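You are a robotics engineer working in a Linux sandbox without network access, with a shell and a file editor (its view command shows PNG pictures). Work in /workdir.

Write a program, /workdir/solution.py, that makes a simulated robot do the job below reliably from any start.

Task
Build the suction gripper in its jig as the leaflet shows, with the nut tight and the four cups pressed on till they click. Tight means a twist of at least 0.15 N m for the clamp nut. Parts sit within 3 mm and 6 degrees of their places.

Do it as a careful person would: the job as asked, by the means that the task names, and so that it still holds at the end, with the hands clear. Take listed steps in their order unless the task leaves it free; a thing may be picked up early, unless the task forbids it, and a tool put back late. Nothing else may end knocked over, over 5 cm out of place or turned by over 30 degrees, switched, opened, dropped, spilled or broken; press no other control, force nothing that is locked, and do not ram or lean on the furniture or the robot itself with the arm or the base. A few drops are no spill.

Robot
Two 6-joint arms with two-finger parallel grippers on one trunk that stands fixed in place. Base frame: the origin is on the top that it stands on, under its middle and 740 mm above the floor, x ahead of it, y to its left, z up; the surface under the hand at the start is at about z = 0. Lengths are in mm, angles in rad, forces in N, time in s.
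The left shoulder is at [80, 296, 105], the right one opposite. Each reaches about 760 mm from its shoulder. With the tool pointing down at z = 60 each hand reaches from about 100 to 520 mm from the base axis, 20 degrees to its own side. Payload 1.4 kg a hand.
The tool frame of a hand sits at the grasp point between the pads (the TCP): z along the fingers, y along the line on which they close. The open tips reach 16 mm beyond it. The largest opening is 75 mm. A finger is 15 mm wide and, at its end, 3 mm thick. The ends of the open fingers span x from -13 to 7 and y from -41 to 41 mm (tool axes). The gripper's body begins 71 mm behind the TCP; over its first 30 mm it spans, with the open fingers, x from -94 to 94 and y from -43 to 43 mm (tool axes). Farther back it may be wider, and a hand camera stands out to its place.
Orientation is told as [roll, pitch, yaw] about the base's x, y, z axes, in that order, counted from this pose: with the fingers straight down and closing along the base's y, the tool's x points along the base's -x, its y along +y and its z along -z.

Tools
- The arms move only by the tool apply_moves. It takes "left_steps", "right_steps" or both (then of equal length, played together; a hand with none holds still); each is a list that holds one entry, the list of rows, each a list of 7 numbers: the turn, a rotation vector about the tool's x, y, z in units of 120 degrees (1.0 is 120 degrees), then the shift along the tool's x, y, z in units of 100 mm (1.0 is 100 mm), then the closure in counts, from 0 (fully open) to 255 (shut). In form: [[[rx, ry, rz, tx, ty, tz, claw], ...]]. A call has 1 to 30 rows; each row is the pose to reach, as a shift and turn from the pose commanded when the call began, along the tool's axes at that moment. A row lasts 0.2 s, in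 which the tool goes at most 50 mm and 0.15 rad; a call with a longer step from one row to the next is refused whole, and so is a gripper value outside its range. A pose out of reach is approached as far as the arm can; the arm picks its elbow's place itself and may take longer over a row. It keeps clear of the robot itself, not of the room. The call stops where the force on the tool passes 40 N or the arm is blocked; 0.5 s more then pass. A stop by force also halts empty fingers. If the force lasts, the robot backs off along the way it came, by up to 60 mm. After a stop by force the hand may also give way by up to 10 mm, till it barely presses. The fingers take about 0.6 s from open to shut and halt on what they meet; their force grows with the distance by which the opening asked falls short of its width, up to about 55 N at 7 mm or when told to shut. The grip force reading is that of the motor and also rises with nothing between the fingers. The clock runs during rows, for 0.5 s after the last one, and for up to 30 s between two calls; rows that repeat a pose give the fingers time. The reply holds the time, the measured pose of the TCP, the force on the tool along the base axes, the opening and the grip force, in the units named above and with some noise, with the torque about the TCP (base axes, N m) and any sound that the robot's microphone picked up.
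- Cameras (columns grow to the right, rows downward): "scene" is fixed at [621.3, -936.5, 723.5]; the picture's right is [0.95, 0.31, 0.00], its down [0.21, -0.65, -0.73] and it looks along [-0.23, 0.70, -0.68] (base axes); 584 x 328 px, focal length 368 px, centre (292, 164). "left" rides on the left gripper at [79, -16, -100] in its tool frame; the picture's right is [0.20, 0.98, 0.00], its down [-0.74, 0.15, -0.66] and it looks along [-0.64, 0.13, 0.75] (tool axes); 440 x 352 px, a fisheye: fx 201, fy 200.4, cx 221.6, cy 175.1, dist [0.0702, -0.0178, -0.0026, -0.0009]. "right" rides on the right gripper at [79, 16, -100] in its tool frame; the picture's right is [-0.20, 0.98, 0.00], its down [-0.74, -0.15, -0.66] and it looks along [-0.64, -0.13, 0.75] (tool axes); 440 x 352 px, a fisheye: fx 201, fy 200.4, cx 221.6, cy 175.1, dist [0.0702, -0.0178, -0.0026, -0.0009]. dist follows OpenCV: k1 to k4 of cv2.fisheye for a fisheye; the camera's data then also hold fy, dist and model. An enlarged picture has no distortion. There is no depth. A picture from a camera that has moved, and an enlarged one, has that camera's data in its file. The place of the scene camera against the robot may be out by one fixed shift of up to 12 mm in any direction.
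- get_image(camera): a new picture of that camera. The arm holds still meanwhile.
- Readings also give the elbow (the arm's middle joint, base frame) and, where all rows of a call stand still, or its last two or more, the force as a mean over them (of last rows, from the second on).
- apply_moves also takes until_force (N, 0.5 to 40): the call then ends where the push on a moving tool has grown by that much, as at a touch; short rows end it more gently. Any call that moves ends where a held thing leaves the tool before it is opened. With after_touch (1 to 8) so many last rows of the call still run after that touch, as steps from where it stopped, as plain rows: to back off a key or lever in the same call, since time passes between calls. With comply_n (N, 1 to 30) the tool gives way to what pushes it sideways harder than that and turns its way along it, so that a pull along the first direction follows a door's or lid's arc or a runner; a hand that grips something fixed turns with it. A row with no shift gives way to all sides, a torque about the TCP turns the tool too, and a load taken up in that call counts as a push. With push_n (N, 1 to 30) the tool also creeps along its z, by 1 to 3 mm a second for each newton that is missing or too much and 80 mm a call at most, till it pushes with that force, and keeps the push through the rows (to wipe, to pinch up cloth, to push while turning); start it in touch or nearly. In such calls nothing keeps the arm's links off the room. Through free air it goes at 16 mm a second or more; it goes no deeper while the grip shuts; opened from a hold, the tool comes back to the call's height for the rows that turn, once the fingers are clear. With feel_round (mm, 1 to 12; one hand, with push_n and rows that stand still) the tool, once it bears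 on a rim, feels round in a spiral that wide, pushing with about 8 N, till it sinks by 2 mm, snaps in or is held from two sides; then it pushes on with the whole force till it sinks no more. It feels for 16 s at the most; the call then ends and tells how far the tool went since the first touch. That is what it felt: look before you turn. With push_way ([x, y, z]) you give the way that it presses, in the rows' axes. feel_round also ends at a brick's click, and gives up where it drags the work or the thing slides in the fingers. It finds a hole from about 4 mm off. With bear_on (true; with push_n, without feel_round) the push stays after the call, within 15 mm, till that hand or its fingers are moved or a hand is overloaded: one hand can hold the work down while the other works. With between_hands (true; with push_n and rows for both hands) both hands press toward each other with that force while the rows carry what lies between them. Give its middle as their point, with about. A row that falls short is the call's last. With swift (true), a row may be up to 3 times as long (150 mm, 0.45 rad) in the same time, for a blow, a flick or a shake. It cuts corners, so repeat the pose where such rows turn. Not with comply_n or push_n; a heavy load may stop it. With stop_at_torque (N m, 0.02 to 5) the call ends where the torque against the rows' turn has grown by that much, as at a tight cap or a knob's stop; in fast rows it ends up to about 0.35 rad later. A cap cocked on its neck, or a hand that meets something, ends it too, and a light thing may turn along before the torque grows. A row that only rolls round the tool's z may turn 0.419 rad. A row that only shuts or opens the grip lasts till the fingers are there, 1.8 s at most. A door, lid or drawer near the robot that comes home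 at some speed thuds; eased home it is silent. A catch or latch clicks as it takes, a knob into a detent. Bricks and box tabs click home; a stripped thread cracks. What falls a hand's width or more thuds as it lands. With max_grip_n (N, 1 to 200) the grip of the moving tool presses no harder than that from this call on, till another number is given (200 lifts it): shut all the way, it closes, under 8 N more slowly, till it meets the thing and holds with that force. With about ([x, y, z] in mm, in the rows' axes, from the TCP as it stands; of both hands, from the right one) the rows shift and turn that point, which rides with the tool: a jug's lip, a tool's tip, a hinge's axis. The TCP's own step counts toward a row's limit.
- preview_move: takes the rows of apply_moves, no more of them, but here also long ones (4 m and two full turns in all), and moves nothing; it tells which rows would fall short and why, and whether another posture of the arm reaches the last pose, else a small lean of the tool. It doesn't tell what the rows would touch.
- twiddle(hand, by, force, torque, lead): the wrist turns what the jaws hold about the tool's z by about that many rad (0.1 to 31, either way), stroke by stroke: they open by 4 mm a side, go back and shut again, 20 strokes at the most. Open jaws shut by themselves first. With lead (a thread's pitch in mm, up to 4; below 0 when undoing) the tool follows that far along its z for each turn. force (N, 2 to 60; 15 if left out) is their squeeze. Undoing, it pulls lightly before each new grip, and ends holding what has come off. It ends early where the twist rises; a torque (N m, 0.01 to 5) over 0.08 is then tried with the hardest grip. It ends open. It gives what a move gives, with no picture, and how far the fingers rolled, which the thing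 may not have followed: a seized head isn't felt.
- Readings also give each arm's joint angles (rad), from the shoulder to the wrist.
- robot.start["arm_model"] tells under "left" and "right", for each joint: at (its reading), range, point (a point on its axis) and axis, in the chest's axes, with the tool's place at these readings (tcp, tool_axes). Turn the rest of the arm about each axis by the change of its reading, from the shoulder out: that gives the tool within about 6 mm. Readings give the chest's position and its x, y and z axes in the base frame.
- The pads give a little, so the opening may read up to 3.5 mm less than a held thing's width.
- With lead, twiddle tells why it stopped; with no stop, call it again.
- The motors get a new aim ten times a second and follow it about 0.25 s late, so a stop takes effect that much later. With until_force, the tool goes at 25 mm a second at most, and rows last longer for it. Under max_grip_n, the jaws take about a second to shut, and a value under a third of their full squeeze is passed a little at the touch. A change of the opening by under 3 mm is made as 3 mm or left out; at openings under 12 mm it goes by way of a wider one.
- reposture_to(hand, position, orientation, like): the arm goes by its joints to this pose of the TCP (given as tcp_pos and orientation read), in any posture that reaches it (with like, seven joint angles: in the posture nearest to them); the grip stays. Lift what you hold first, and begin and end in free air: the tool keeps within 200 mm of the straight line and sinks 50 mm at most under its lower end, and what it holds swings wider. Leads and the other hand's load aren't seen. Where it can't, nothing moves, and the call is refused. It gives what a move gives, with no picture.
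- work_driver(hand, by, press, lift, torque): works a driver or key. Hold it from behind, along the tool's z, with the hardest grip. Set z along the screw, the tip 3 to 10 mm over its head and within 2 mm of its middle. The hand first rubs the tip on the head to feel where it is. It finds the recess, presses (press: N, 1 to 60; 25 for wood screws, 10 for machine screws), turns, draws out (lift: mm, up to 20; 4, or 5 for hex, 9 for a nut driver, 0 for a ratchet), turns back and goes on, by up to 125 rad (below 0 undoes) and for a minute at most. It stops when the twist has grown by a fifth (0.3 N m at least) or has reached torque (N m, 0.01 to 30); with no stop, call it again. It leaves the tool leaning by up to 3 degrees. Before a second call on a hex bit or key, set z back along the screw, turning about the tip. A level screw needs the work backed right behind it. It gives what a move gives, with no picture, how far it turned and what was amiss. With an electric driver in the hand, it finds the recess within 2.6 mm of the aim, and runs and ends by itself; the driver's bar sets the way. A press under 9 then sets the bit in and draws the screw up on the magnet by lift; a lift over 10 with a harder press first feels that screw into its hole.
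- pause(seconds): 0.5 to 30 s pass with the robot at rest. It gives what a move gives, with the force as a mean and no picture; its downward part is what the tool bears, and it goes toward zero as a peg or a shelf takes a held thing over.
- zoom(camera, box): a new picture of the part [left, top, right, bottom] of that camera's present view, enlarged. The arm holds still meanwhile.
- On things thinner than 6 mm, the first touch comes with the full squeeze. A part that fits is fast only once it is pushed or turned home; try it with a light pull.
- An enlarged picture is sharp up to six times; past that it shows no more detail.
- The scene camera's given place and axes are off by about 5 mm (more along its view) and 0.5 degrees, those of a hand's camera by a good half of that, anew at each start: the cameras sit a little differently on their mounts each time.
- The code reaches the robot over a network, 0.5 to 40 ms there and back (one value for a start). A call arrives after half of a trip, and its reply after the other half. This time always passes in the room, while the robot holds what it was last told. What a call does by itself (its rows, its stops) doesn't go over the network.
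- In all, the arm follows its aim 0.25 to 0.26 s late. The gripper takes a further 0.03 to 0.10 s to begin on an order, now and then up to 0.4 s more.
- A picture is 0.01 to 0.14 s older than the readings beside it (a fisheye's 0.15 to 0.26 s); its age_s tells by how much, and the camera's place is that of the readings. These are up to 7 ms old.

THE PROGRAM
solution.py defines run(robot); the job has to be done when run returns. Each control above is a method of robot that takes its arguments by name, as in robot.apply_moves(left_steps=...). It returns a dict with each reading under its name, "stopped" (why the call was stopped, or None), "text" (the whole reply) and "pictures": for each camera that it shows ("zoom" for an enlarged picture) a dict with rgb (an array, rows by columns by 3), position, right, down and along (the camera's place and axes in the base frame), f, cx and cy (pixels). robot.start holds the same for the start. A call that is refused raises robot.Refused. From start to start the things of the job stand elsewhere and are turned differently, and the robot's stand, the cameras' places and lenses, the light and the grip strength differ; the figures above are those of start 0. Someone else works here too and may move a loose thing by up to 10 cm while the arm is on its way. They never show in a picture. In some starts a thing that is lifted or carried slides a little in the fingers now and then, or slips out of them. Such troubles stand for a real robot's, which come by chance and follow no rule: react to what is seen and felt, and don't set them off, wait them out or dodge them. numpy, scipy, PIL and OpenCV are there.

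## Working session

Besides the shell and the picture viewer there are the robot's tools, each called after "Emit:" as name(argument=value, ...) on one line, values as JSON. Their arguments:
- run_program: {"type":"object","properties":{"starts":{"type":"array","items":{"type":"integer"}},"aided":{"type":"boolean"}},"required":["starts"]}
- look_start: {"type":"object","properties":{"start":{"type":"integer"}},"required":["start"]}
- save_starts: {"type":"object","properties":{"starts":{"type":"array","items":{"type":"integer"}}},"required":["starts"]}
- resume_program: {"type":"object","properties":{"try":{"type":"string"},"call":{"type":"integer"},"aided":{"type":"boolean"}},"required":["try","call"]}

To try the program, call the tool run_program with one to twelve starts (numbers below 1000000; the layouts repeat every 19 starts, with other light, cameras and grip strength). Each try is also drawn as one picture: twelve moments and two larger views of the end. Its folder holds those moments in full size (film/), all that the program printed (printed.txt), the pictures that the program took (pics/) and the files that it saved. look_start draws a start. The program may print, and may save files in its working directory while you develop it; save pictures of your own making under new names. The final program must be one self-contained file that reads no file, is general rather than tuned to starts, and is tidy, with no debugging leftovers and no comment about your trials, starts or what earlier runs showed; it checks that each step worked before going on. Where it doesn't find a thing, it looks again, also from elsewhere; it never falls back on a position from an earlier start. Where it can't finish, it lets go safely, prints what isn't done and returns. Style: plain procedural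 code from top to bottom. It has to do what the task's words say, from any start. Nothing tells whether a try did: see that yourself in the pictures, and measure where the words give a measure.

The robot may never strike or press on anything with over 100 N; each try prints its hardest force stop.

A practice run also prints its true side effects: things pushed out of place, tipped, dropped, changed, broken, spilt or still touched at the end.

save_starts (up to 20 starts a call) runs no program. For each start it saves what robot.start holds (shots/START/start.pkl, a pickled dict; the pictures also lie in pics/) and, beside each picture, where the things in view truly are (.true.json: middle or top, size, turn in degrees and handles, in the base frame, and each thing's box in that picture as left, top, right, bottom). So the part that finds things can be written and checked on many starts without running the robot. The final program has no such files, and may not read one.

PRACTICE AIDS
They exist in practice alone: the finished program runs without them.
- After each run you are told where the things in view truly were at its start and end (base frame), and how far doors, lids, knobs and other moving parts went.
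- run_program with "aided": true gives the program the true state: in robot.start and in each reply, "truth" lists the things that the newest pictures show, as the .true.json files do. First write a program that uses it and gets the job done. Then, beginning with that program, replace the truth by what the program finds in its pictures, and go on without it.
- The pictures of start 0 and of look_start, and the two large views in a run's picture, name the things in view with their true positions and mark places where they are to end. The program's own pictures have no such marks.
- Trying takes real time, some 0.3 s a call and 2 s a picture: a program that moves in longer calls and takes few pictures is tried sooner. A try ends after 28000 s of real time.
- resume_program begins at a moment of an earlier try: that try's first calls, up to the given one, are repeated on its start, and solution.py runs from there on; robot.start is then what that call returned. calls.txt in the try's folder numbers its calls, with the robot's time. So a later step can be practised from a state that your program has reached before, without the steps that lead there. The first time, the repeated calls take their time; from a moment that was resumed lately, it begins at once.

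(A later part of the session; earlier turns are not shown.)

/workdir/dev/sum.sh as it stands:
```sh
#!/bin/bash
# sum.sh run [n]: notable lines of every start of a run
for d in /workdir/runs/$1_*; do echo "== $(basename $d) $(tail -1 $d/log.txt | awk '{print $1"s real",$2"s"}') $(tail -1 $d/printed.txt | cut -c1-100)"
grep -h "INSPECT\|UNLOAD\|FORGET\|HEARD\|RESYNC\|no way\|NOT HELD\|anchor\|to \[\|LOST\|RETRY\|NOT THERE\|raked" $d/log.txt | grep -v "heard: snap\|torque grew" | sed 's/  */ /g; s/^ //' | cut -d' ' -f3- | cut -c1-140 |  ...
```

Emit:
run_program(starts=[267,268,269,270,271,272,273,274,275,280,281,282])

```text
start 267: the program ran to its end; ended at 1408 s after 708 calls; force stops 0; side effects: none; picture: runs/053_start267/film.png
truly, at the start (base frame, mm): square hub middle [433.0, 12.0, 35.0], turned -41.0 degrees; long arm middle [233.0, 181.0, 8.0], turned 146.0 degrees; short arm middle [542.0, -113.0, 11.0], turned 57.0 degrees; vacuum ejector middle [495.0, -273.0, 11.0], turned 164.0 degrees; cup stem middle [32.0, 177.0, 36.0], turned -116.0 degrees; coil spring middle [121.0, -147.0, 12.0], turned -56.0 degrees; cup stem middle [43.0, 82.0, 36.0], turned -29.0 degrees; coil spring middle [113.0, -42.0, 12.0], turned -71.0 degrees; cup stem middle [238.0, 70.0, 36.0], turned 1.0 degrees; cup stem middle [398.0, 115.0, 36.0], turned 178.0 degrees; coil spring middle [-21.0, 82.0, 12.0], turned -82.0 degrees; clamp nut middle [648.0, -466.0, 9.0], turned -66.0 degrees; suction cup middle [604.0, -246.0, 16.0], turned -30.0 degrees; suction cup middle [403.0, -358.0, 16.0], turned 66.0 degrees; suction cup middle [574.0, -420.0, 16.0], turned 55.0 degrees; suction cup middle [389.0, -464.0, 16.0], turned 178.0 degrees
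truly, at the end (base frame, mm): square hub middle [329.0, -95.0, 45.0], turned -46.0 degrees; long arm middle [329.0, -96.0, 40.0], turned 135.0 degrees; short arm middle [328.0, -96.0, 43.0], turned 135.0 degrees; vacuum ejector middle [332.0, -99.0, 59.0], turned -45.0 degrees; coil spring middle [371.0, -53.0, 60.0], turned -89.0 degrees; cup stem middle [371.0, -53.0, 46.0], turned -89.0 degrees; coil spring middle [396.0, -163.0, 60.0], turned -114.0 degrees; cup stem middle [396.0, -163.0, 46.0], turned -44.0 degrees; cup stem middle [286.0, -138.0, 46.0], turned 164.0 degrees; coil spring middle [286.0, -138.0, 60.0], turned -88.0 degrees; clamp nut middle [329.0, -95.0, 79.0], turned -3.0 degrees; suction cup middle [286.0, -138.0, 88.0], turned 0.0 degrees; suction cup middle [371.0, -53.0, 88.0], turned 125.0 degrees; suction cup middle [261.0, -28.0, 88.0], turned 130.0 degrees; suction cup middle [396.0, -163.0, 88.0], turned -137.0 degrees
The gripper is built.

start 268: the program ran to its end; ended at 1694 s after 853 calls; force stops 0; side effects: none; picture: runs/053_start268/film.png
truly, at the start (base frame, mm): square hub middle [137.0, 34.0, 35.0], turned 156.0 degrees; long arm middle [360.0, -17.0, 8.0], turned 129.0 degrees; short arm middle [587.0, -213.0, 11.0], turned 38.0 degrees; vacuum ejector middle [548.0, -635.0, 11.0], turned -54.0 degrees; cup stem middle [234.0, -120.0, 36.0], turned -99.0 degrees; coil spring middle [186.0, 186.0, 12.0], turned -145.0 degrees; cup stem middle [188.0, -40.0, 36.0], turned -26.0 degrees; coil spring middle [248.0, 89.0, 12.0], turned -150.0 degrees; cup stem middle [95.0, -150.0, 36.0], turned -8.0 degrees; coil spring middle [236.0, -66.0, 12.0], turned 47.0 degrees; cup stem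 middle [180.0, -229.0, 36.0], turned 63.0 degrees; coil spring middle [76.0, 90.0, 12.0], turned -106.0 degrees; clamp nut middle [608.0, -439.0, 9.0], turned 77.0 degrees; suction cup middle [415.0, -458.0, 16.0], turned -145.0 degrees; suction cup middle [482.0, -150.0, 16.0], turned -51.0 degrees; suction cup middle [588.0, -307.0, 16.0], turned -113.0 degrees
truly, at the end (base frame, mm): square hub middle [364.0, -202.0, 45.0], turned 134.0 degrees; long arm middle [364.0, -201.0, 40.0], turned -45.0 degrees; short arm middle [364.0, -202.0, 43.0], turned 135.0 degrees; vacuum ejector middle [367.0, -205.0, 59.0], turned -45.0 degrees; coil spring middle [321.0, -244.0, 60.0], turned 105.0 degrees; cup stem middle [322.0, -244.0, 46.0], turned -71.0 degrees; coil spring middle [296.0, -134.0, 60.0], turned 179.0 degrees; cup stem middle [431.0, -269.0, 46.0], turned -53.0 degrees; coil spring middle [431.0, -269.0, 60.0], turned 158.0 degrees; clamp nut middle [364.0, -202.0, 79.0], turned 135.0 degrees; suction cup middle [406.0, -159.0, 88.0], turned -101.0 degrees; suction cup middle [431.0, -269.0, 88.0], turned -96.0 degrees; suction cup middle [297.0, -134.0, 88.0], turned -97.0 degrees; suction cup middle [322.0, -244.0, 88.0], turned 40.0 degrees; assembly jig middle [364.0, -202.0, 12.0], turned -45.0 degrees
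The gripper is built.

start 269: the program ran to its end; ended at 1784 s after 884 calls; force stops 0; side effects: none; picture: runs/053_start269/film.png
truly, at the start (base frame, mm): square hub middle [158.0, -102.0, 35.0], turned 21.0 degrees; long arm middle [467.0, -12.0, 8.0], turned -90.0 degrees; short arm middle [429.0, -361.0, 11.0], turned 98.0 degrees; vacuum ejector middle [202.0, -389.0, 11.0], turned 91.0 degrees; cup stem middle [442.0, -152.0, 36.0], turned -58.0 degrees; coil spring middle [514.0, 93.0, 12.0], turned -136.0 degrees; cup stem middle [302.0, -33.0, 36.0], turned 92.0 degrees; coil spring middle [266.0, 237.0, 12.0], turned 175.0 degrees; cup stem middle [282.0, 164.0, 36.0], turned 130.0 degrees; coil spring middle [358.0, 291.0, 12.0], turned -63.0 degrees; cup stem middle [218.0, 142.0, 36.0], turned -159.0 degrees; coil spring middle [380.0, -24.0, 12.0], turned -49.0 degrees; clamp nut middle [357.0, -465.0, 9.0], turned -100.0 degrees; suction cup middle [372.0, -534.0, 16.0], turned 8.0 degrees; suction cup middle [114.0, -510.0, 16.0], turned 74.0 degrees; suction cup middle [273.0, -621.0, 16.0], turned -56.0 degrees
truly, at the end (base frame, mm): square hub middle [315.0, -200.0, 45.0], turned -1.0 degrees; long arm middle [315.0, -200.0, 40.0], turned -90.0 degrees; short arm middle [315.0, -200.0, 43.0], turned 90.0 degrees; vacuum ejector middle [314.0, -205.0, 59.0], turned -91.0 degrees; cup stem middle [315.0, -105.0, 46.0], turned -44.0 degrees; coil spring middle [314.0, -295.0, 60.0], turned -179.0 degrees; cup stem middle [375.0, -200.0, 46.0], turned 62.0 degrees; coil spring middle [315.0, -105.0, 60.0], turned 135.0 degrees; cup stem middle [255.0, -200.0, 46.0], turned 70.0 degrees; coil spring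 middle [255.0, -200.0, 60.0], turned -130.0 degrees; cup stem middle [315.0, -295.0, 46.0], turned 143.0 degrees; coil spring middle [374.0, -200.0, 60.0], turned -62.0 degrees; clamp nut middle [315.0, -200.0, 79.0], turned -33.0 degrees; suction cup middle [255.0, -200.0, 88.0], turned 52.0 degrees; suction cup middle [315.0, -105.0, 88.0], turned -166.0 degrees; suction cup middle [315.0, -295.0, 88.0], turned 4.0 degrees
The gripper is built.

start 270: the program ran to its end; ended at 1362 s after 720 calls; force stops 0; side effects: none; picture: runs/053_start270/film.png
truly, at the start (base frame, mm): square hub middle [207.0, -14.0, 35.0], turned -18.0 degrees; long arm middle [367.0, 0.0, 8.0], turned -51.0 degrees; short arm middle [611.0, -218.0, 11.0], turned 56.0 degrees; vacuum ejector middle [553.0, -327.0, 11.0], turned 161.0 degrees; cup stem middle [387.0, 156.0, 36.0], turned 168.0 degrees; coil spring middle [286.0, -314.0, 12.0], turned -10.0 degrees; cup stem middle [256.0, -85.0, 36.0], turned -116.0 degrees; coil spring middle [409.0, 101.0, 12.0], turned 137.0 degrees; cup stem middle [218.0, -230.0, 36.0], turned 39.0 degrees; coil spring middle [219.0, 103.0, 12.0], turned 113.0 degrees; cup stem middle [312.0, 197.0, 36.0], turned 163.0 degrees; coil spring middle [256.0, 200.0, 12.0], turned 92.0 degrees; clamp nut middle [480.0, -132.0, 9.0], turned 106.0 degrees; suction cup middle [514.0, -420.0, 16.0], turned -167.0 degrees; suction cup middle [450.0, -497.0, 16.0], turned -125.0 degrees; suction cup middle [517.0, -611.0, 16.0], turned -155.0 degrees
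truly, at the end (base frame, mm): square hub middle [364.0, -201.0, 45.0], turned -46.0 degrees; long arm middle [364.0, -201.0, 40.0], turned 135.0 degrees; short arm middle [364.0, -201.0, 43.0], turned 135.0 degrees; vacuum ejector middle [367.0, -204.0, 59.0], turned -45.0 degrees; cup stem middle [321.0, -244.0, 46.0], turned 123.0 degrees; coil spring middle [406.0, -159.0, 60.0], turned 30.0 degrees; cup stem middle [431.0, -269.0, 46.0], turned -161.0 degrees; coil spring middle [297.0, -134.0, 60.0], turned 128.0 degrees; cup stem middle [407.0, -159.0, 46.0], turned 84.0 degrees; coil spring middle [431.0, -269.0, 60.0], turned 51.0 degrees; cup stem middle [297.0, -134.0, 46.0], turned 131.0 degrees; coil spring middle [321.0, -244.0, 60.0], turned 30.0 degrees; clamp nut middle [364.0, -201.0, 79.0], turned 73.0 degrees; suction cup middle [431.0, -269.0, 88.0], turned -152.0 degrees; suction cup middle [407.0, -159.0, 88.0], turned -66.0 degrees; suction cup middle [297.0, -134.0, 88.0], turned -94.0 degrees
The gripper is built.

start 271: the program ran to its end; ended at 1357 s after 709 calls; force stops 0; side effects: none; picture: runs/053_start271/film.png
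truly, at the start (base frame, mm): square hub middle [242.0, -79.0, 35.0], turned 36.0 degrees; long arm middle [228.0, 193.0, 8.0], turned -24.0 degrees; short arm middle [573.0, -230.0, 11.0], turned 48.0 degrees; vacuum ejector middle [539.0, -520.0, 11.0], turned -144.0 degrees; cup stem middle [61.0, 64.0, 36.0], turned 33.0 degrees; coil spring middle [343.0, 46.0, 12.0], turned 31.0 degrees; cup stem middle [18.0, 110.0, 36.0], turned 72.0 degrees; coil spring middle [181.0, -290.0, 12.0], turned -92.0 degrees; cup stem middle [120.0, 31.0, 36.0], turned -56.0 degrees; cup stem middle [261.0, 21.0, 36.0], turned 95.0 degrees; coil spring middle [394.0, -14.0, 12.0], turned 159.0 degrees; clamp nut middle [554.0, -306.0, 9.0], turned 96.0 degrees; suction cup middle [460.0, -85.0, 16.0], turned 9.0 degrees; suction cup middle [437.0, -462.0, 16.0], turned 148.0 degrees; suction cup middle [681.0, -374.0, 16.0], turned 67.0 degrees; suction cup middle [304.0, -432.0, 16.0], turned -34.0 degrees
truly, at the end (base frame, mm): square hub middle [364.0, -202.0, 45.0], turned 44.0 degrees; long arm middle [364.0, -202.0, 40.0], turned 135.0 degrees; short arm middle [364.0, -201.0, 43.0], turned 135.0 degrees; vacuum ejector middle [367.0, -205.0, 59.0], turned -45.0 degrees; cup stem middle [431.0, -269.0, 46.0], turned -41.0 degrees; coil spring middle [321.0, -244.0, 60.0], turned -1.0 degrees; cup stem middle [321.0, -244.0, 46.0], turned -19.0 degrees; coil spring middle [406.0, -159.0, 60.0], turned -74.0 degrees; cup stem middle [406.0, -159.0, 46.0], turned -115.0 degrees; coil spring middle [431.0, -269.0, 60.0], turned -157.0 degrees; cup stem middle [297.0, -134.0, 46.0], turned 65.0 degrees; coil spring middle [297.0, -135.0, 60.0], turned 148.0 degrees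; clamp nut middle [364.0, -202.0, 79.0], turned 33.0 degrees; suction cup middle [297.0, -134.0, 88.0], turned 9.0 degrees; suction cup middle [431.0, -269.0, 88.0], turned 163.0 degrees; suction cup middle [321.0, -244.0, 88.0], turned 83.0 degrees
The gripper is built.

start 272: the program ran to its end; ended at 1271 s after 659 calls; force stops 0; side effects: none; picture: runs/053_start272/film.png
truly, at the start (base frame, mm): square hub middle [169.0, 78.0, 35.0], turned 24.0 degrees; long arm middle [361.0, 92.0, 8.0], turned 125.0 degrees; short arm middle [505.0, -227.0, 11.0], turned 136.0 degrees; vacuum ejector middle [446.0, -379.0, 11.0], turned -16.0 degrees; cup stem middle [466.0, -13.0, 36.0], turned -134.0 degrees; coil spring middle [251.0, 76.0, 12.0], turned -173.0 degrees; cup stem middle [214.0, -62.0, 36.0], turned -13.0 degrees; coil spring middle [116.0, -54.0, 12.0], turned -48.0 degrees; cup stem middle [279.0, 229.0, 36.0], turned -150.0 degrees; coil spring middle [186.0, 144.0, 12.0], turned 74.0 degrees; cup stem middle [74.0, 132.0, 36.0], turned 45.0 degrees; coil spring middle [93.0, 11.0, 12.0], turned -92.0 degrees; clamp nut middle [285.0, -252.0, 9.0], turned -107.0 degrees; suction cup middle [768.0, -376.0, 16.0], turned -152.0 degrees; suction cup middle [608.0, -268.0, 16.0], turned -31.0 degrees; suction cup middle [497.0, -312.0, 16.0], turned -43.0 degrees
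truly, at the end (base frame, mm): square hub middle [364.0, -131.0, 45.0], turned -46.0 degrees; long arm middle [364.0, -131.0, 40.0], turned 135.0 degrees; short arm middle [364.0, -131.0, 43.0], turned 135.0 degrees; vacuum ejector middle [367.0, -134.0, 59.0], turned -45.0 degrees; cup stem middle [297.0, -64.0, 46.0], turned -121.0 degrees; coil spring middle [296.0, -64.0, 60.0], turned 169.0 degrees; cup stem middle [406.0, -88.0, 46.0], turned -44.0 degrees; coil spring middle [406.0, -89.0, 60.0], turned -96.0 degrees; cup stem middle [322.0, -173.0, 46.0], turned 178.0 degrees; coil spring middle [321.0, -174.0, 60.0], turned 27.0 degrees; cup stem middle [431.0, -198.0, 46.0], turned -31.0 degrees; coil spring middle [431.0, -198.0, 60.0], turned -129.0 degrees; clamp nut middle [364.0, -131.0, 79.0], turned -49.0 degrees; suction cup middle [322.0, -173.0, 88.0], turned -122.0 degrees; suction cup middle [431.0, -198.0, 88.0], turned -32.0 degrees; suction cup middle [406.0, -88.0, 88.0], turned -13.0 degrees
The gripper is built.

start 273: the program ran to its end; ended at 1195 s after 627 calls; force stops 0; side effects: none; picture: runs/053_start273/film.png
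truly, at the start (base frame, mm): square hub middle [265.0, 3.0, 35.0], turned -138.0 degrees; long arm middle [347.0, 30.0, 8.0], turned -44.0 degrees; short arm middle [583.0, -200.0, 11.0], turned -114.0 degrees; vacuum ejector middle [470.0, -363.0, 11.0], turned -35.0 degrees; cup stem middle [183.0, -180.0, 36.0], turned -143.0 degrees; coil spring middle [199.0, 152.0, 12.0], turned -23.0 degrees; cup stem middle [351.0, 83.0, 36.0], turned -66.0 degrees; coil spring middle [137.0, 74.0, 12.0], turned -7.0 degrees; cup stem middle [213.0, 73.0, 36.0], turned 90.0 degrees; coil spring middle [72.0, 132.0, 12.0], turned 66.0 degrees; cup stem middle [83.0, 20.0, 36.0], turned 157.0 degrees; coil spring middle [89.0, -96.0, 12.0], turned -141.0 degrees; clamp nut middle [501.0, -444.0, 9.0], turned 53.0 degrees; suction cup middle [415.0, -405.0, 16.0], turned 143.0 degrees; suction cup middle [610.0, -370.0, 16.0], turned 116.0 degrees; suction cup middle [461.0, -89.0, 16.0], turned -165.0 degrees
truly, at the end (base frame, mm): square hub middle [364.0, -202.0, 45.0], turned -136.0 degrees; long arm middle [364.0, -202.0, 40.0], turned 135.0 degrees; short arm middle [364.0, -202.0, 43.0], turned -45.0 degrees; vacuum ejector middle [367.0, -205.0, 59.0], turned -45.0 degrees; cup stem middle [406.0, -159.0, 46.0], turned -128.0 degrees; coil spring middle [321.0, -244.0, 60.0], turned -81.0 degrees; cup stem middle [321.0, -244.0, 46.0], turned -95.0 degrees; coil spring middle [431.0, -269.0, 60.0], turned -80.0 degrees; cup stem middle [297.0, -134.0, 46.0], turned 60.0 degrees; coil spring middle [297.0, -134.0, 60.0], turned -1.0 degrees; cup stem middle [431.0, -269.0, 46.0], turned 98.0 degrees; coil spring middle [406.0, -159.0, 60.0], turned 168.0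 degrees; clamp nut middle [364.0, -202.0, 79.0], turned -167.0 degrees; suction cup middle [406.0, -159.0, 88.0], turned 173.0 degrees; suction cup middle [321.0, -244.0, 88.0], turned 132.0 degrees; suction cup middle [431.0, -269.0, 88.0], turned 166.0 degrees
The gripper is built.

start 274: the program ran to its end; ended at 1287 s after 672 calls; force stops 0; side effects: none; picture: runs/053_start274/film.png
truly, at the start (base frame, mm): square hub middle [112.0, 18.0, 35.0], turned -126.0 degrees; long arm middle [302.0, 68.0, 8.0], turned -25.0 degrees; short arm middle [602.0, -207.0, 11.0], turned -141.0 degrees; vacuum ejector middle [278.0, -434.0, 11.0], turned -86.0 degrees; cup stem middle [294.0, -43.0, 36.0], turned 82.0 degrees; coil spring middle [431.0, -57.0, 12.0], turned -155.0 degrees; cup stem middle [146.0, -114.0, 36.0], turned 66.0 degrees; coil spring middle [167.0, -18.0, 12.0], turned -104.0 degrees; cup stem middle [208.0, -234.0, 36.0], turned 162.0 degrees; coil spring middle [16.0, 72.0, 12.0], turned 46.0 degrees; cup stem middle [289.0, 234.0, 36.0], turned 176.0 degrees; coil spring middle [195.0, 34.0, 12.0], turned 9.0 degrees; suction cup middle [493.0, -81.0, 16.0], turned 101.0 degrees; suction cup middle [473.0, -477.0, 16.0], turned 140.0 degrees; suction cup middle [677.0, -548.0, 16.0], turned 23.0 degrees; suction cup middle [494.0, -320.0, 16.0], turned -13.0 degrees
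truly, at the end (base frame, mm): square hub middle [364.0, -202.0, 45.0], turned 134.0 degrees; long arm middle [364.0, -202.0, 40.0], turned -45.0 degrees; short arm middle [364.0, -202.0, 43.0], turned 135.0 degrees; vacuum ejector middle [367.0, -205.0, 59.0], turned -45.0 degrees; cup stem middle [297.0, -134.0, 46.0], turned 67.0 degrees; coil spring middle [321.0, -244.0, 60.0], turned -179.0 degrees; cup stem middle [431.0, -269.0, 46.0], turned 22.0 degrees; coil spring middle [297.0, -135.0, 60.0], turned -139.0 degrees; cup stem middle [406.0, -159.0, 46.0], turned -169.0 degrees; coil spring middle [431.0, -268.0, 60.0], turned -30.0 degrees; cup stem middle [322.0, -244.0, 46.0], turned 133.0 degrees; coil spring middle [406.0, -159.0, 60.0], turned -45.0 degrees; clamp nut middle [364.0, -202.0, 79.0], turned 19.0 degrees; suction cup middle [297.0, -134.0, 88.0], turned 116.0 degrees; suction cup middle [431.0, -269.0, 88.0], turned 170.0 degrees; suction cup middle [322.0, -244.0, 88.0], turned 52.0 degrees
The gripper is built.

start 275: the program ran to its end; ended at 1322 s after 686 calls; force stops 0; side effects: none; picture: runs/053_start275/film.png
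truly, at the start (base frame, mm): square hub middle [261.0, 166.0, 35.0], turned 133.0 degrees; long arm middle [405.0, 81.0, 8.0], turned -43.0 degrees; short arm middle [612.0, -200.0, 11.0], turned 119.0 degrees; vacuum ejector middle [481.0, -397.0, 11.0], turned 111.0 degrees; cup stem middle [42.0, 144.0, 36.0], turned -57.0 degrees; coil spring middle [275.0, -35.0, 12.0], turned -155.0 degrees; cup stem middle [294.0, 84.0, 36.0], turned 118.0 degrees; coil spring middle [212.0, 126.0, 12.0], turned -81.0 degrees; cup stem middle [362.0, 15.0, 36.0], turned -62.0 degrees; coil spring middle [205.0, 14.0, 12.0], turned 140.0 degrees; cup stem middle [-27.0, 189.0, 36.0], turned -139.0 degrees; coil spring middle [214.0, -93.0, 12.0], turned 15.0 degrees; clamp nut middle [494.0, -303.0, 9.0], turned -39.0 degrees; suction cup middle [478.0, -58.0, 16.0], turned 136.0 degrees; suction cup middle [418.0, -488.0, 16.0], turned -67.0 degrees; suction cup middle [690.0, -521.0, 16.0], turned 125.0 degrees
truly, at the end (base frame, mm): square hub middle [399.0, -166.0, 45.0], turned 44.0 degrees; long arm middle [399.0, -166.0, 40.0], turned -45.0 degrees; short arm middle [399.0, -166.0, 43.0], turned 135.0 degrees; vacuum ejector middle [402.0, -170.0, 59.0], turned -45.0 degrees; cup stem middle [466.0, -233.0, 46.0], turned 167.0 degrees; coil spring middle [466.0, -233.0, 60.0], turned 171.0 degrees; cup stem middle [332.0, -99.0, 46.0], turned 87.0 degrees; coil spring middle [356.0, -209.0, 60.0], turned -131.0 degrees; cup stem middle [442.0, -124.0, 46.0], turned -78.0 degrees; cup stem middle [357.0, -209.0, 46.0], turned 100.0 degrees; coil spring middle [441.0, -124.0, 60.0], turned -13.0 degrees; clamp nut middle [399.0, -166.0, 79.0], turned 21.0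 degrees; suction cup middle [466.0, -233.0, 88.0], turned 120.0 degrees; suction cup middle [442.0, -124.0, 88.0], turned -7.0 degrees; suction cup middle [357.0, -209.0, 88.0], turned 155.0 degrees; suction cup middle [332.0, -99.0, 88.0], turned -32.0 degrees
The gripper is built.

start 280: the program ran to its end; ended at 1217 s after 648 calls; force stops 0; side effects: none; picture: runs/053_start280/film.png
truly, at the start (base frame, mm): square hub middle [127.0, -150.0, 35.0], turned -111.0 degrees; long arm middle [104.0, -29.0, 8.0], turned -147.0 degrees; short arm middle [534.0, -168.0, 11.0], turned 66.0 degrees; vacuum ejector middle [442.0, -429.0, 11.0], turned 154.0 degrees; cup stem middle [384.0, -21.0, 36.0], turned 25.0 degrees; coil spring middle [171.0, -54.0, 12.0], turned -87.0 degrees; cup stem middle [265.0, 55.0, 36.0], turned -72.0 degrees; coil spring middle [287.0, -304.0, 12.0], turned -9.0 degrees; cup stem middle [230.0, -33.0, 36.0], turned -51.0 degrees; coil spring middle [306.0, 199.0, 12.0], turned -32.0 degrees; cup stem middle [109.0, 133.0, 36.0], turned 32.0 degrees; coil spring middle [235.0, 157.0, 12.0], turned -102.0 degrees; clamp nut middle [478.0, -370.0, 9.0], turned -41.0 degrees; suction cup middle [425.0, -61.0, 16.0], turned -16.0 degrees; suction cup middle [560.0, -366.0, 16.0], turned 97.0 degrees; suction cup middle [591.0, -469.0, 16.0], turned -16.0 degrees
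truly, at the end (base frame, mm): square hub middle [364.0, -202.0, 45.0], turned -136.0 degrees; long arm middle [364.0, -202.0, 40.0], turned 135.0 degrees; short arm middle [364.0, -202.0, 43.0], turned 135.0 degrees; vacuum ejector middle [367.0, -205.0, 59.0], turned -45.0 degrees; cup stem middle [297.0, -134.0, 46.0], turned 10.0 degrees; coil spring middle [431.0, -269.0, 60.0], turned -150.0 degrees; cup stem middle [431.0, -269.0, 46.0], turned -131.0 degrees; coil spring middle [406.0, -160.0, 60.0], turned 52.0 degrees; cup stem middle [406.0, -159.0, 46.0], turned -96.0 degrees; coil spring middle [322.0, -244.0, 60.0], turned -74.0 degrees; cup stem middle [321.0, -244.0, 46.0], turned -59.0 degrees; coil spring middle [296.0, -134.0, 60.0], turned -141.0 degrees; clamp nut middle [364.0, -202.0, 79.0], turned 20.0 degrees; suction cup middle [406.0, -159.0, 88.0], turned -31.0 degrees; suction cup middle [431.0, -269.0, 88.0], turned 112.0 degrees; suction cup middle [321.0, -244.0, 88.0], turned 14.0 degrees
The gripper is built.

start 281: the program ran to its end; ended at 2523 s after 1196 calls; force stops 0; side effects: none; picture: runs/053_start281/film.png
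truly, at the start (base frame, mm): square hub middle [431.0, 250.0, 35.0], turned -111.0 degrees; long arm middle [408.0, 441.0, 8.0], turned -87.0 degrees; short arm middle [399.0, 114.0, 11.0], turned -171.0 degrees; vacuum ejector middle [396.0, -171.0, 11.0], turned 150.0 degrees; cup stem middle [136.0, 369.0, 36.0], turned -175.0 degrees; coil spring middle [456.0, 526.0, 12.0], turned -17.0 degrees; cup stem middle [201.0, 753.0, 36.0], turned 127.0 degrees; coil spring middle [332.0, 723.0, 12.0], turned -27.0 degrees; cup stem middle [191.0, 571.0, 36.0], turned -20.0 degrees; coil spring middle [269.0, 592.0, 12.0], turned 180.0 degrees; cup stem middle [286.0, 641.0, 36.0], turned -24.0 degrees; coil spring middle [351.0, 448.0, 12.0], turned -10.0 degrees; clamp nut middle [165.0, -117.0, 9.0], turned 162.0 degrees; suction cup middle [69.0, 142.0, 16.0], turned 114.0 degrees; suction cup middle [253.0, -21.0, 16.0], turned -146.0 degrees; suction cup middle [233.0, -201.0, 16.0], turned -84.0 degrees
truly, at the end (base frame, mm): square hub middle [265.0, 250.0, 45.0], turned 180.0 degrees; long arm middle [265.0, 250.0, 40.0], turned -90.0 degrees; short arm middle [265.0, 250.0, 43.0], turned -90.0 degrees; vacuum ejector middle [265.0, 245.0, 59.0], turned -90.0 degrees; cup stem middle [205.0, 250.0, 46.0], turned 98.0 degrees; coil spring middle [265.0, 345.0, 60.0], turned -24.0 degrees; cup stem middle [265.0, 345.0, 46.0], turned 86.0 degrees; coil spring middle [205.0, 250.0, 60.0], turned -107.0 degrees; cup stem middle [325.0, 250.0, 46.0], turned -95.0 degrees; coil spring middle [265.0, 155.0, 60.0], turned 81.0 degrees; cup stem middle [265.0, 155.0, 46.0], turned -128.0 degrees; coil spring middle [325.0, 250.0, 60.0], turned -47.0 degrees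; clamp nut middle [265.0, 250.0, 79.0], turned -142.0 degrees; suction cup middle [325.0, 250.0, 88.0], turned 157.0 degrees; suction cup middle [265.0, 155.0, 88.0], turned -130.0 degrees; suction cup middle [205.0, 250.0, 88.0], turned 6.0 degrees
The gripper is built.

start 282: the program ran to its end; ended at 1510 s after 784 calls; force stops 0; side effects: none; picture: runs/053_start282/film.png
truly, at the start (base frame, mm): square hub middle [160.0, -92.0, 35.0], turned 56.0 degrees; long arm middle [318.0, 100.0, 8.0], turned -39.0 degrees; short arm middle [714.0, -575.0, 11.0], turned 138.0 degrees; vacuum ejector middle [400.0, -359.0, 11.0], turned -129.0 degrees; cup stem middle [514.0, -100.0, 36.0], turned 19.0 degrees; coil spring middle [266.0, -65.0, 12.0], turned 166.0 degrees; cup stem middle [500.0, -56.0, 36.0], turned -22.0 degrees; coil spring middle [205.0, 123.0, 12.0], turned 47.0 degrees; cup stem middle [370.0, 168.0, 36.0], turned 53.0 degrees; coil spring middle [265.0, 259.0, 12.0], turned -168.0 degrees; cup stem middle [79.0, -71.0, 36.0], turned -69.0 degrees; coil spring middle [275.0, 47.0, 12.0], turned -134.0 degrees; clamp nut middle [589.0, -190.0, 9.0], turned -72.0 degrees; suction cup middle [646.0, -237.0, 16.0], turned 173.0 degrees; suction cup middle [610.0, -357.0, 16.0], turned 122.0 degrees; suction cup middle [430.0, -457.0, 16.0], turned -89.0 degrees
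truly, at the end (base frame, mm): square hub middle [399.0, -166.0, 45.0], turned 44.0 degrees; long arm middle [399.0, -166.0, 40.0], turned 135.0 degrees; short arm middle [399.0, -166.0, 43.0], turned 135.0 degrees; vacuum ejector middle [402.0, -170.0, 59.0], turned -45.0 degrees; cup stem middle [466.0, -234.0, 46.0], turned 20.0 degrees; coil spring middle [442.0, -125.0, 60.0], turned 139.0 degrees; cup stem middle [332.0, -99.0, 46.0], turned -8.0 degrees; coil spring middle [332.0, -100.0, 60.0], turned 18.0 degrees; cup stem middle [357.0, -209.0, 46.0], turned 7.0 degrees; coil spring middle [356.0, -209.0, 60.0], turned 129.0 degrees; cup stem middle [442.0, -124.0, 46.0], turned -114.0 degrees; coil spring middle [466.0, -234.0, 60.0], turned -177.0 degrees; clamp nut middle [399.0, -166.0, 79.0], turned -24.0 degrees; suction cup middle [357.0, -209.0, 88.0], turned 173.0 degrees; suction cup middle [332.0, -99.0, 88.0], turned 169.0 degrees; suction cup middle [442.0, -124.0, 88.0], turned -45.0 degrees
The gripper is built.
```

```bash
cd /workdir && ls && bash dev/sum.sh 053 | head -80
```

```text
build.py
dev
mont.py
pics
runs
shots
solution.py
src
src_ctx13
src_ctx14
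start0
== 053_start267 1627s real 1402s The gripper is built.
#184 plan stem [ 28.86 181.9 ] left cost 6.4 tilt 12 to [203.33 50.13]
#348 plan nut [ 648.98 -459.59] right cost 6.6 tilt 35 to [172.5 58.42]
== 053_start268 1894s real 1691s The gripper is built.
#70 plan hub [115.48 444.36] left cost 4.0 tilt 0 to [144.38 36.75]
#75 FORGET hub [115.48 444.36 0. ]
#102 RETRY hub
#186 UNLOAD hub 13.0
#393 NOT THERE
#454 plan nut [ 609.2 -442.12] right cost 5.9 tilt 35 to [ 323.88 -559.65]
#674 RESYNC None [ 9.14 -39.53 73.23 -41.27 -2.11 5.09]
== 053_start269 2001s real 1781s The gripper is built.
#498 RETRY spring
#563 UNLOAD spring 14.5
#639 plan spring [375.22 292.21] left cost 5.4 tilt 12 to [221.98 26. ]
#647 plan spring [366.47 287.12] left cost 6.2 tilt 0 to [197.79 -3.49]
#651 plan spring [340.63 361.96] left cost 6.7 tilt 12 to [397.05 -12.53]
#707 plan cup [ 167.74 -316.26] right cost 7.4 tilt 36 to [ 196.61 -435.87]
== 053_start270 1615s real 1358s The gripper is built.
#285 plan ejector [ 560.29 -328.37] right cost 7.3 tilt 12 to [245.22 33.84]
#668 plan cup [ 679.87 -421.47] right cost 5.0 tilt 45 to [177.61 144.59]
== 053_start271 1583s real 1353s The gripper is built.
#222 plan long arm [227.7 205.8] left cost 7.4 tilt 0 to [145.9 31.77]
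#307 plan ejector [ 542.11 -507.24] right cost 7.8 tilt 35 to [221.42 65.24]
#655 plan cup [ 680.57 -365.21] right cost 4.9 tilt 45 to [183.01 141.83]
== 053_start272 1558s real 1266s The gripper is built.
#607 plan cup [ 770.02 -372.5 ] right cost 12.4 tilt 58 to [ 461.13 -551.78]
== 053_start273 1492s real 1192s The gripper is built.
== 053_start274 1608s real 1284s The gripper is built.
#230 plan short arm [ 596.95 -204.72] right cost 8.5 tilt 12 to [107.97 -11.53]
#436 plan spring [ 9.51 70.5 ] right cost 10.7 tilt 12 to [246.07 -68.5 ]
#444 HEARD right hand out of reach, approached as far as the arm can: row 8 (row 8: the arm would meet the robot's body; short by 5.0 mm and
#444 RESYNC None [ -5.14 -10.89 -3.06 -0.93 -18.43 -12.02]
#618 plan cup [ 673.67 -546.1 ] right cost 5.6 tilt 54 to [299.56 78.25]
== 053_start275 1577s real 1317s The gripper is built.
#227 RESYNC None [ -0.9 1.15 12.85 -77.8 -4.79 -3.79]
#627 plan cup [ 686.03 -521.54] right cost 5.3 tilt 52 to [368.88 49.42]
== 053_start280 1479s real 1212s The gripper is built.
#63 anchor [ -4.19 -29.64 0. 0. 0. 51.14] [ 353.11 -197.93 0. ]
== 053_start281 2782s real 2518s The gripper is built.
#279 raked [ 0.95 -3.55 -1.97] [-0.7 -1.4 -1.1]
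#281 plan stem [143.23 377.12] right cost 14.5 tilt 60 to [474.57 205.01]
#286 plan stem [142.59 374.82] left cost 33.9 tilt 12 to [217.7 49.2]
#377 UNLOAD long arm 23.5
#465 RETRY short arm
#493 plan ejector [ 414.08 -166.49] right cost 6.7 tilt 0 to [208.3 54.65]
#796 RESYNC None [ -3.43 -41.91 -74.43 78.71 5.15 0.17]
#801 RETRY spring
== 053_start282 1744s real 1505s The gripper is built.
#278 raked [-105.12 16.48 3.96] [ 2. -1.7 1.4]
#280 plan short arm [ 636.93 -588.59] right cost 9.2 tilt 45 to [ 453. -544.31]
#315 HEARD stopped in row 5 (right hand): the held thing left the tool; the commanded pose is now the measured one
#315 NOT HELD 0.0
#370 plan nut [ 595.24 -191.6 ] right cost 5.7 tilt 24 to [160.8 48.85]
```

```bash
cd /workdir && cat build.py && wc -l src/* && cat dev/sum.sh dev/f.sh
```

```text
import glob,sys,re
mode=sys.argv[1] if len(sys.argv)>1 else 'dev'
text=''.join(open(f).read() for f in sorted(glob.glob('/workdir/src/*.py')))
if mode=='final':
    text=''.join(l for l in text.splitlines(True) if not l.rstrip().endswith('# dev'))
else:
    text+=open('/workdir/dev/debug.py').read()
    for f in sys.argv[2:]: text+='\n\n'+open(f).read()
compile(text,'solution.py','exec')
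open('/workdir/solution.py','w').write(text)
print(len(text.splitlines()),'lines')
   134 src/10_base.py
    72 src/20_shapes.py
   146 src/25_kinds.py
   174 src/30_vision.py
   227 src/35_find.py
   396 src/40_arm.py
   516 src/50_survey.py
   186 src/60_plan.py
   438 src/70_handle.py
    65 src/75_fasten.py
   118 src/80_job.py
  2472 total
#!/bin/bash
# sum.sh run [n]: notable lines of every start of a run
for d in /workdir/runs/$1_*; do echo "== $(basename $d) $(tail -1 $d/log.txt | awk '{print $1"s real",$2"s"}') $(tail -1 $d/printed.txt | cut -c1-100)"
grep -h "INSPECT\|UNLOAD\|FORGET\|HEARD\|RESYNC\|no way\|NOT HELD\|anchor\|to \[\|LOST\|RETRY\|NOT THERE\|raked" $d/log.txt | grep -v "heard: snap\|torque grew" | sed 's/  */ /g; s/^ //' | cut -d' ' -f3- | cut -c1-140 | uniq -f1 | head -${2:-8}; done
f () 
{ 
    awk -v a=$2 -v b=$3 '{n=substr($3,2)+0} n>=a&&n<=b' runs/${R}_start$1/log.txt | grep -v "checkpoint\|relocate\| loose \| jig \|stock" | sed 's/  */ /g; s/\[ /[/g; s/^ //' | cut -d' ' -f3- | cut -c1-${4:-150}
}
g () 
{ 
    awk -v a=$2 -v b=$3 '{n=substr($3,2)+0} n>=a&&n<=b' runs/${R}_start$1/log.txt | grep "$4" | sed 's/  */ /g; s/\[ /[/g; s/^ //' | cut -d' ' -f3- | cut -c1-${5:-110}
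}
```

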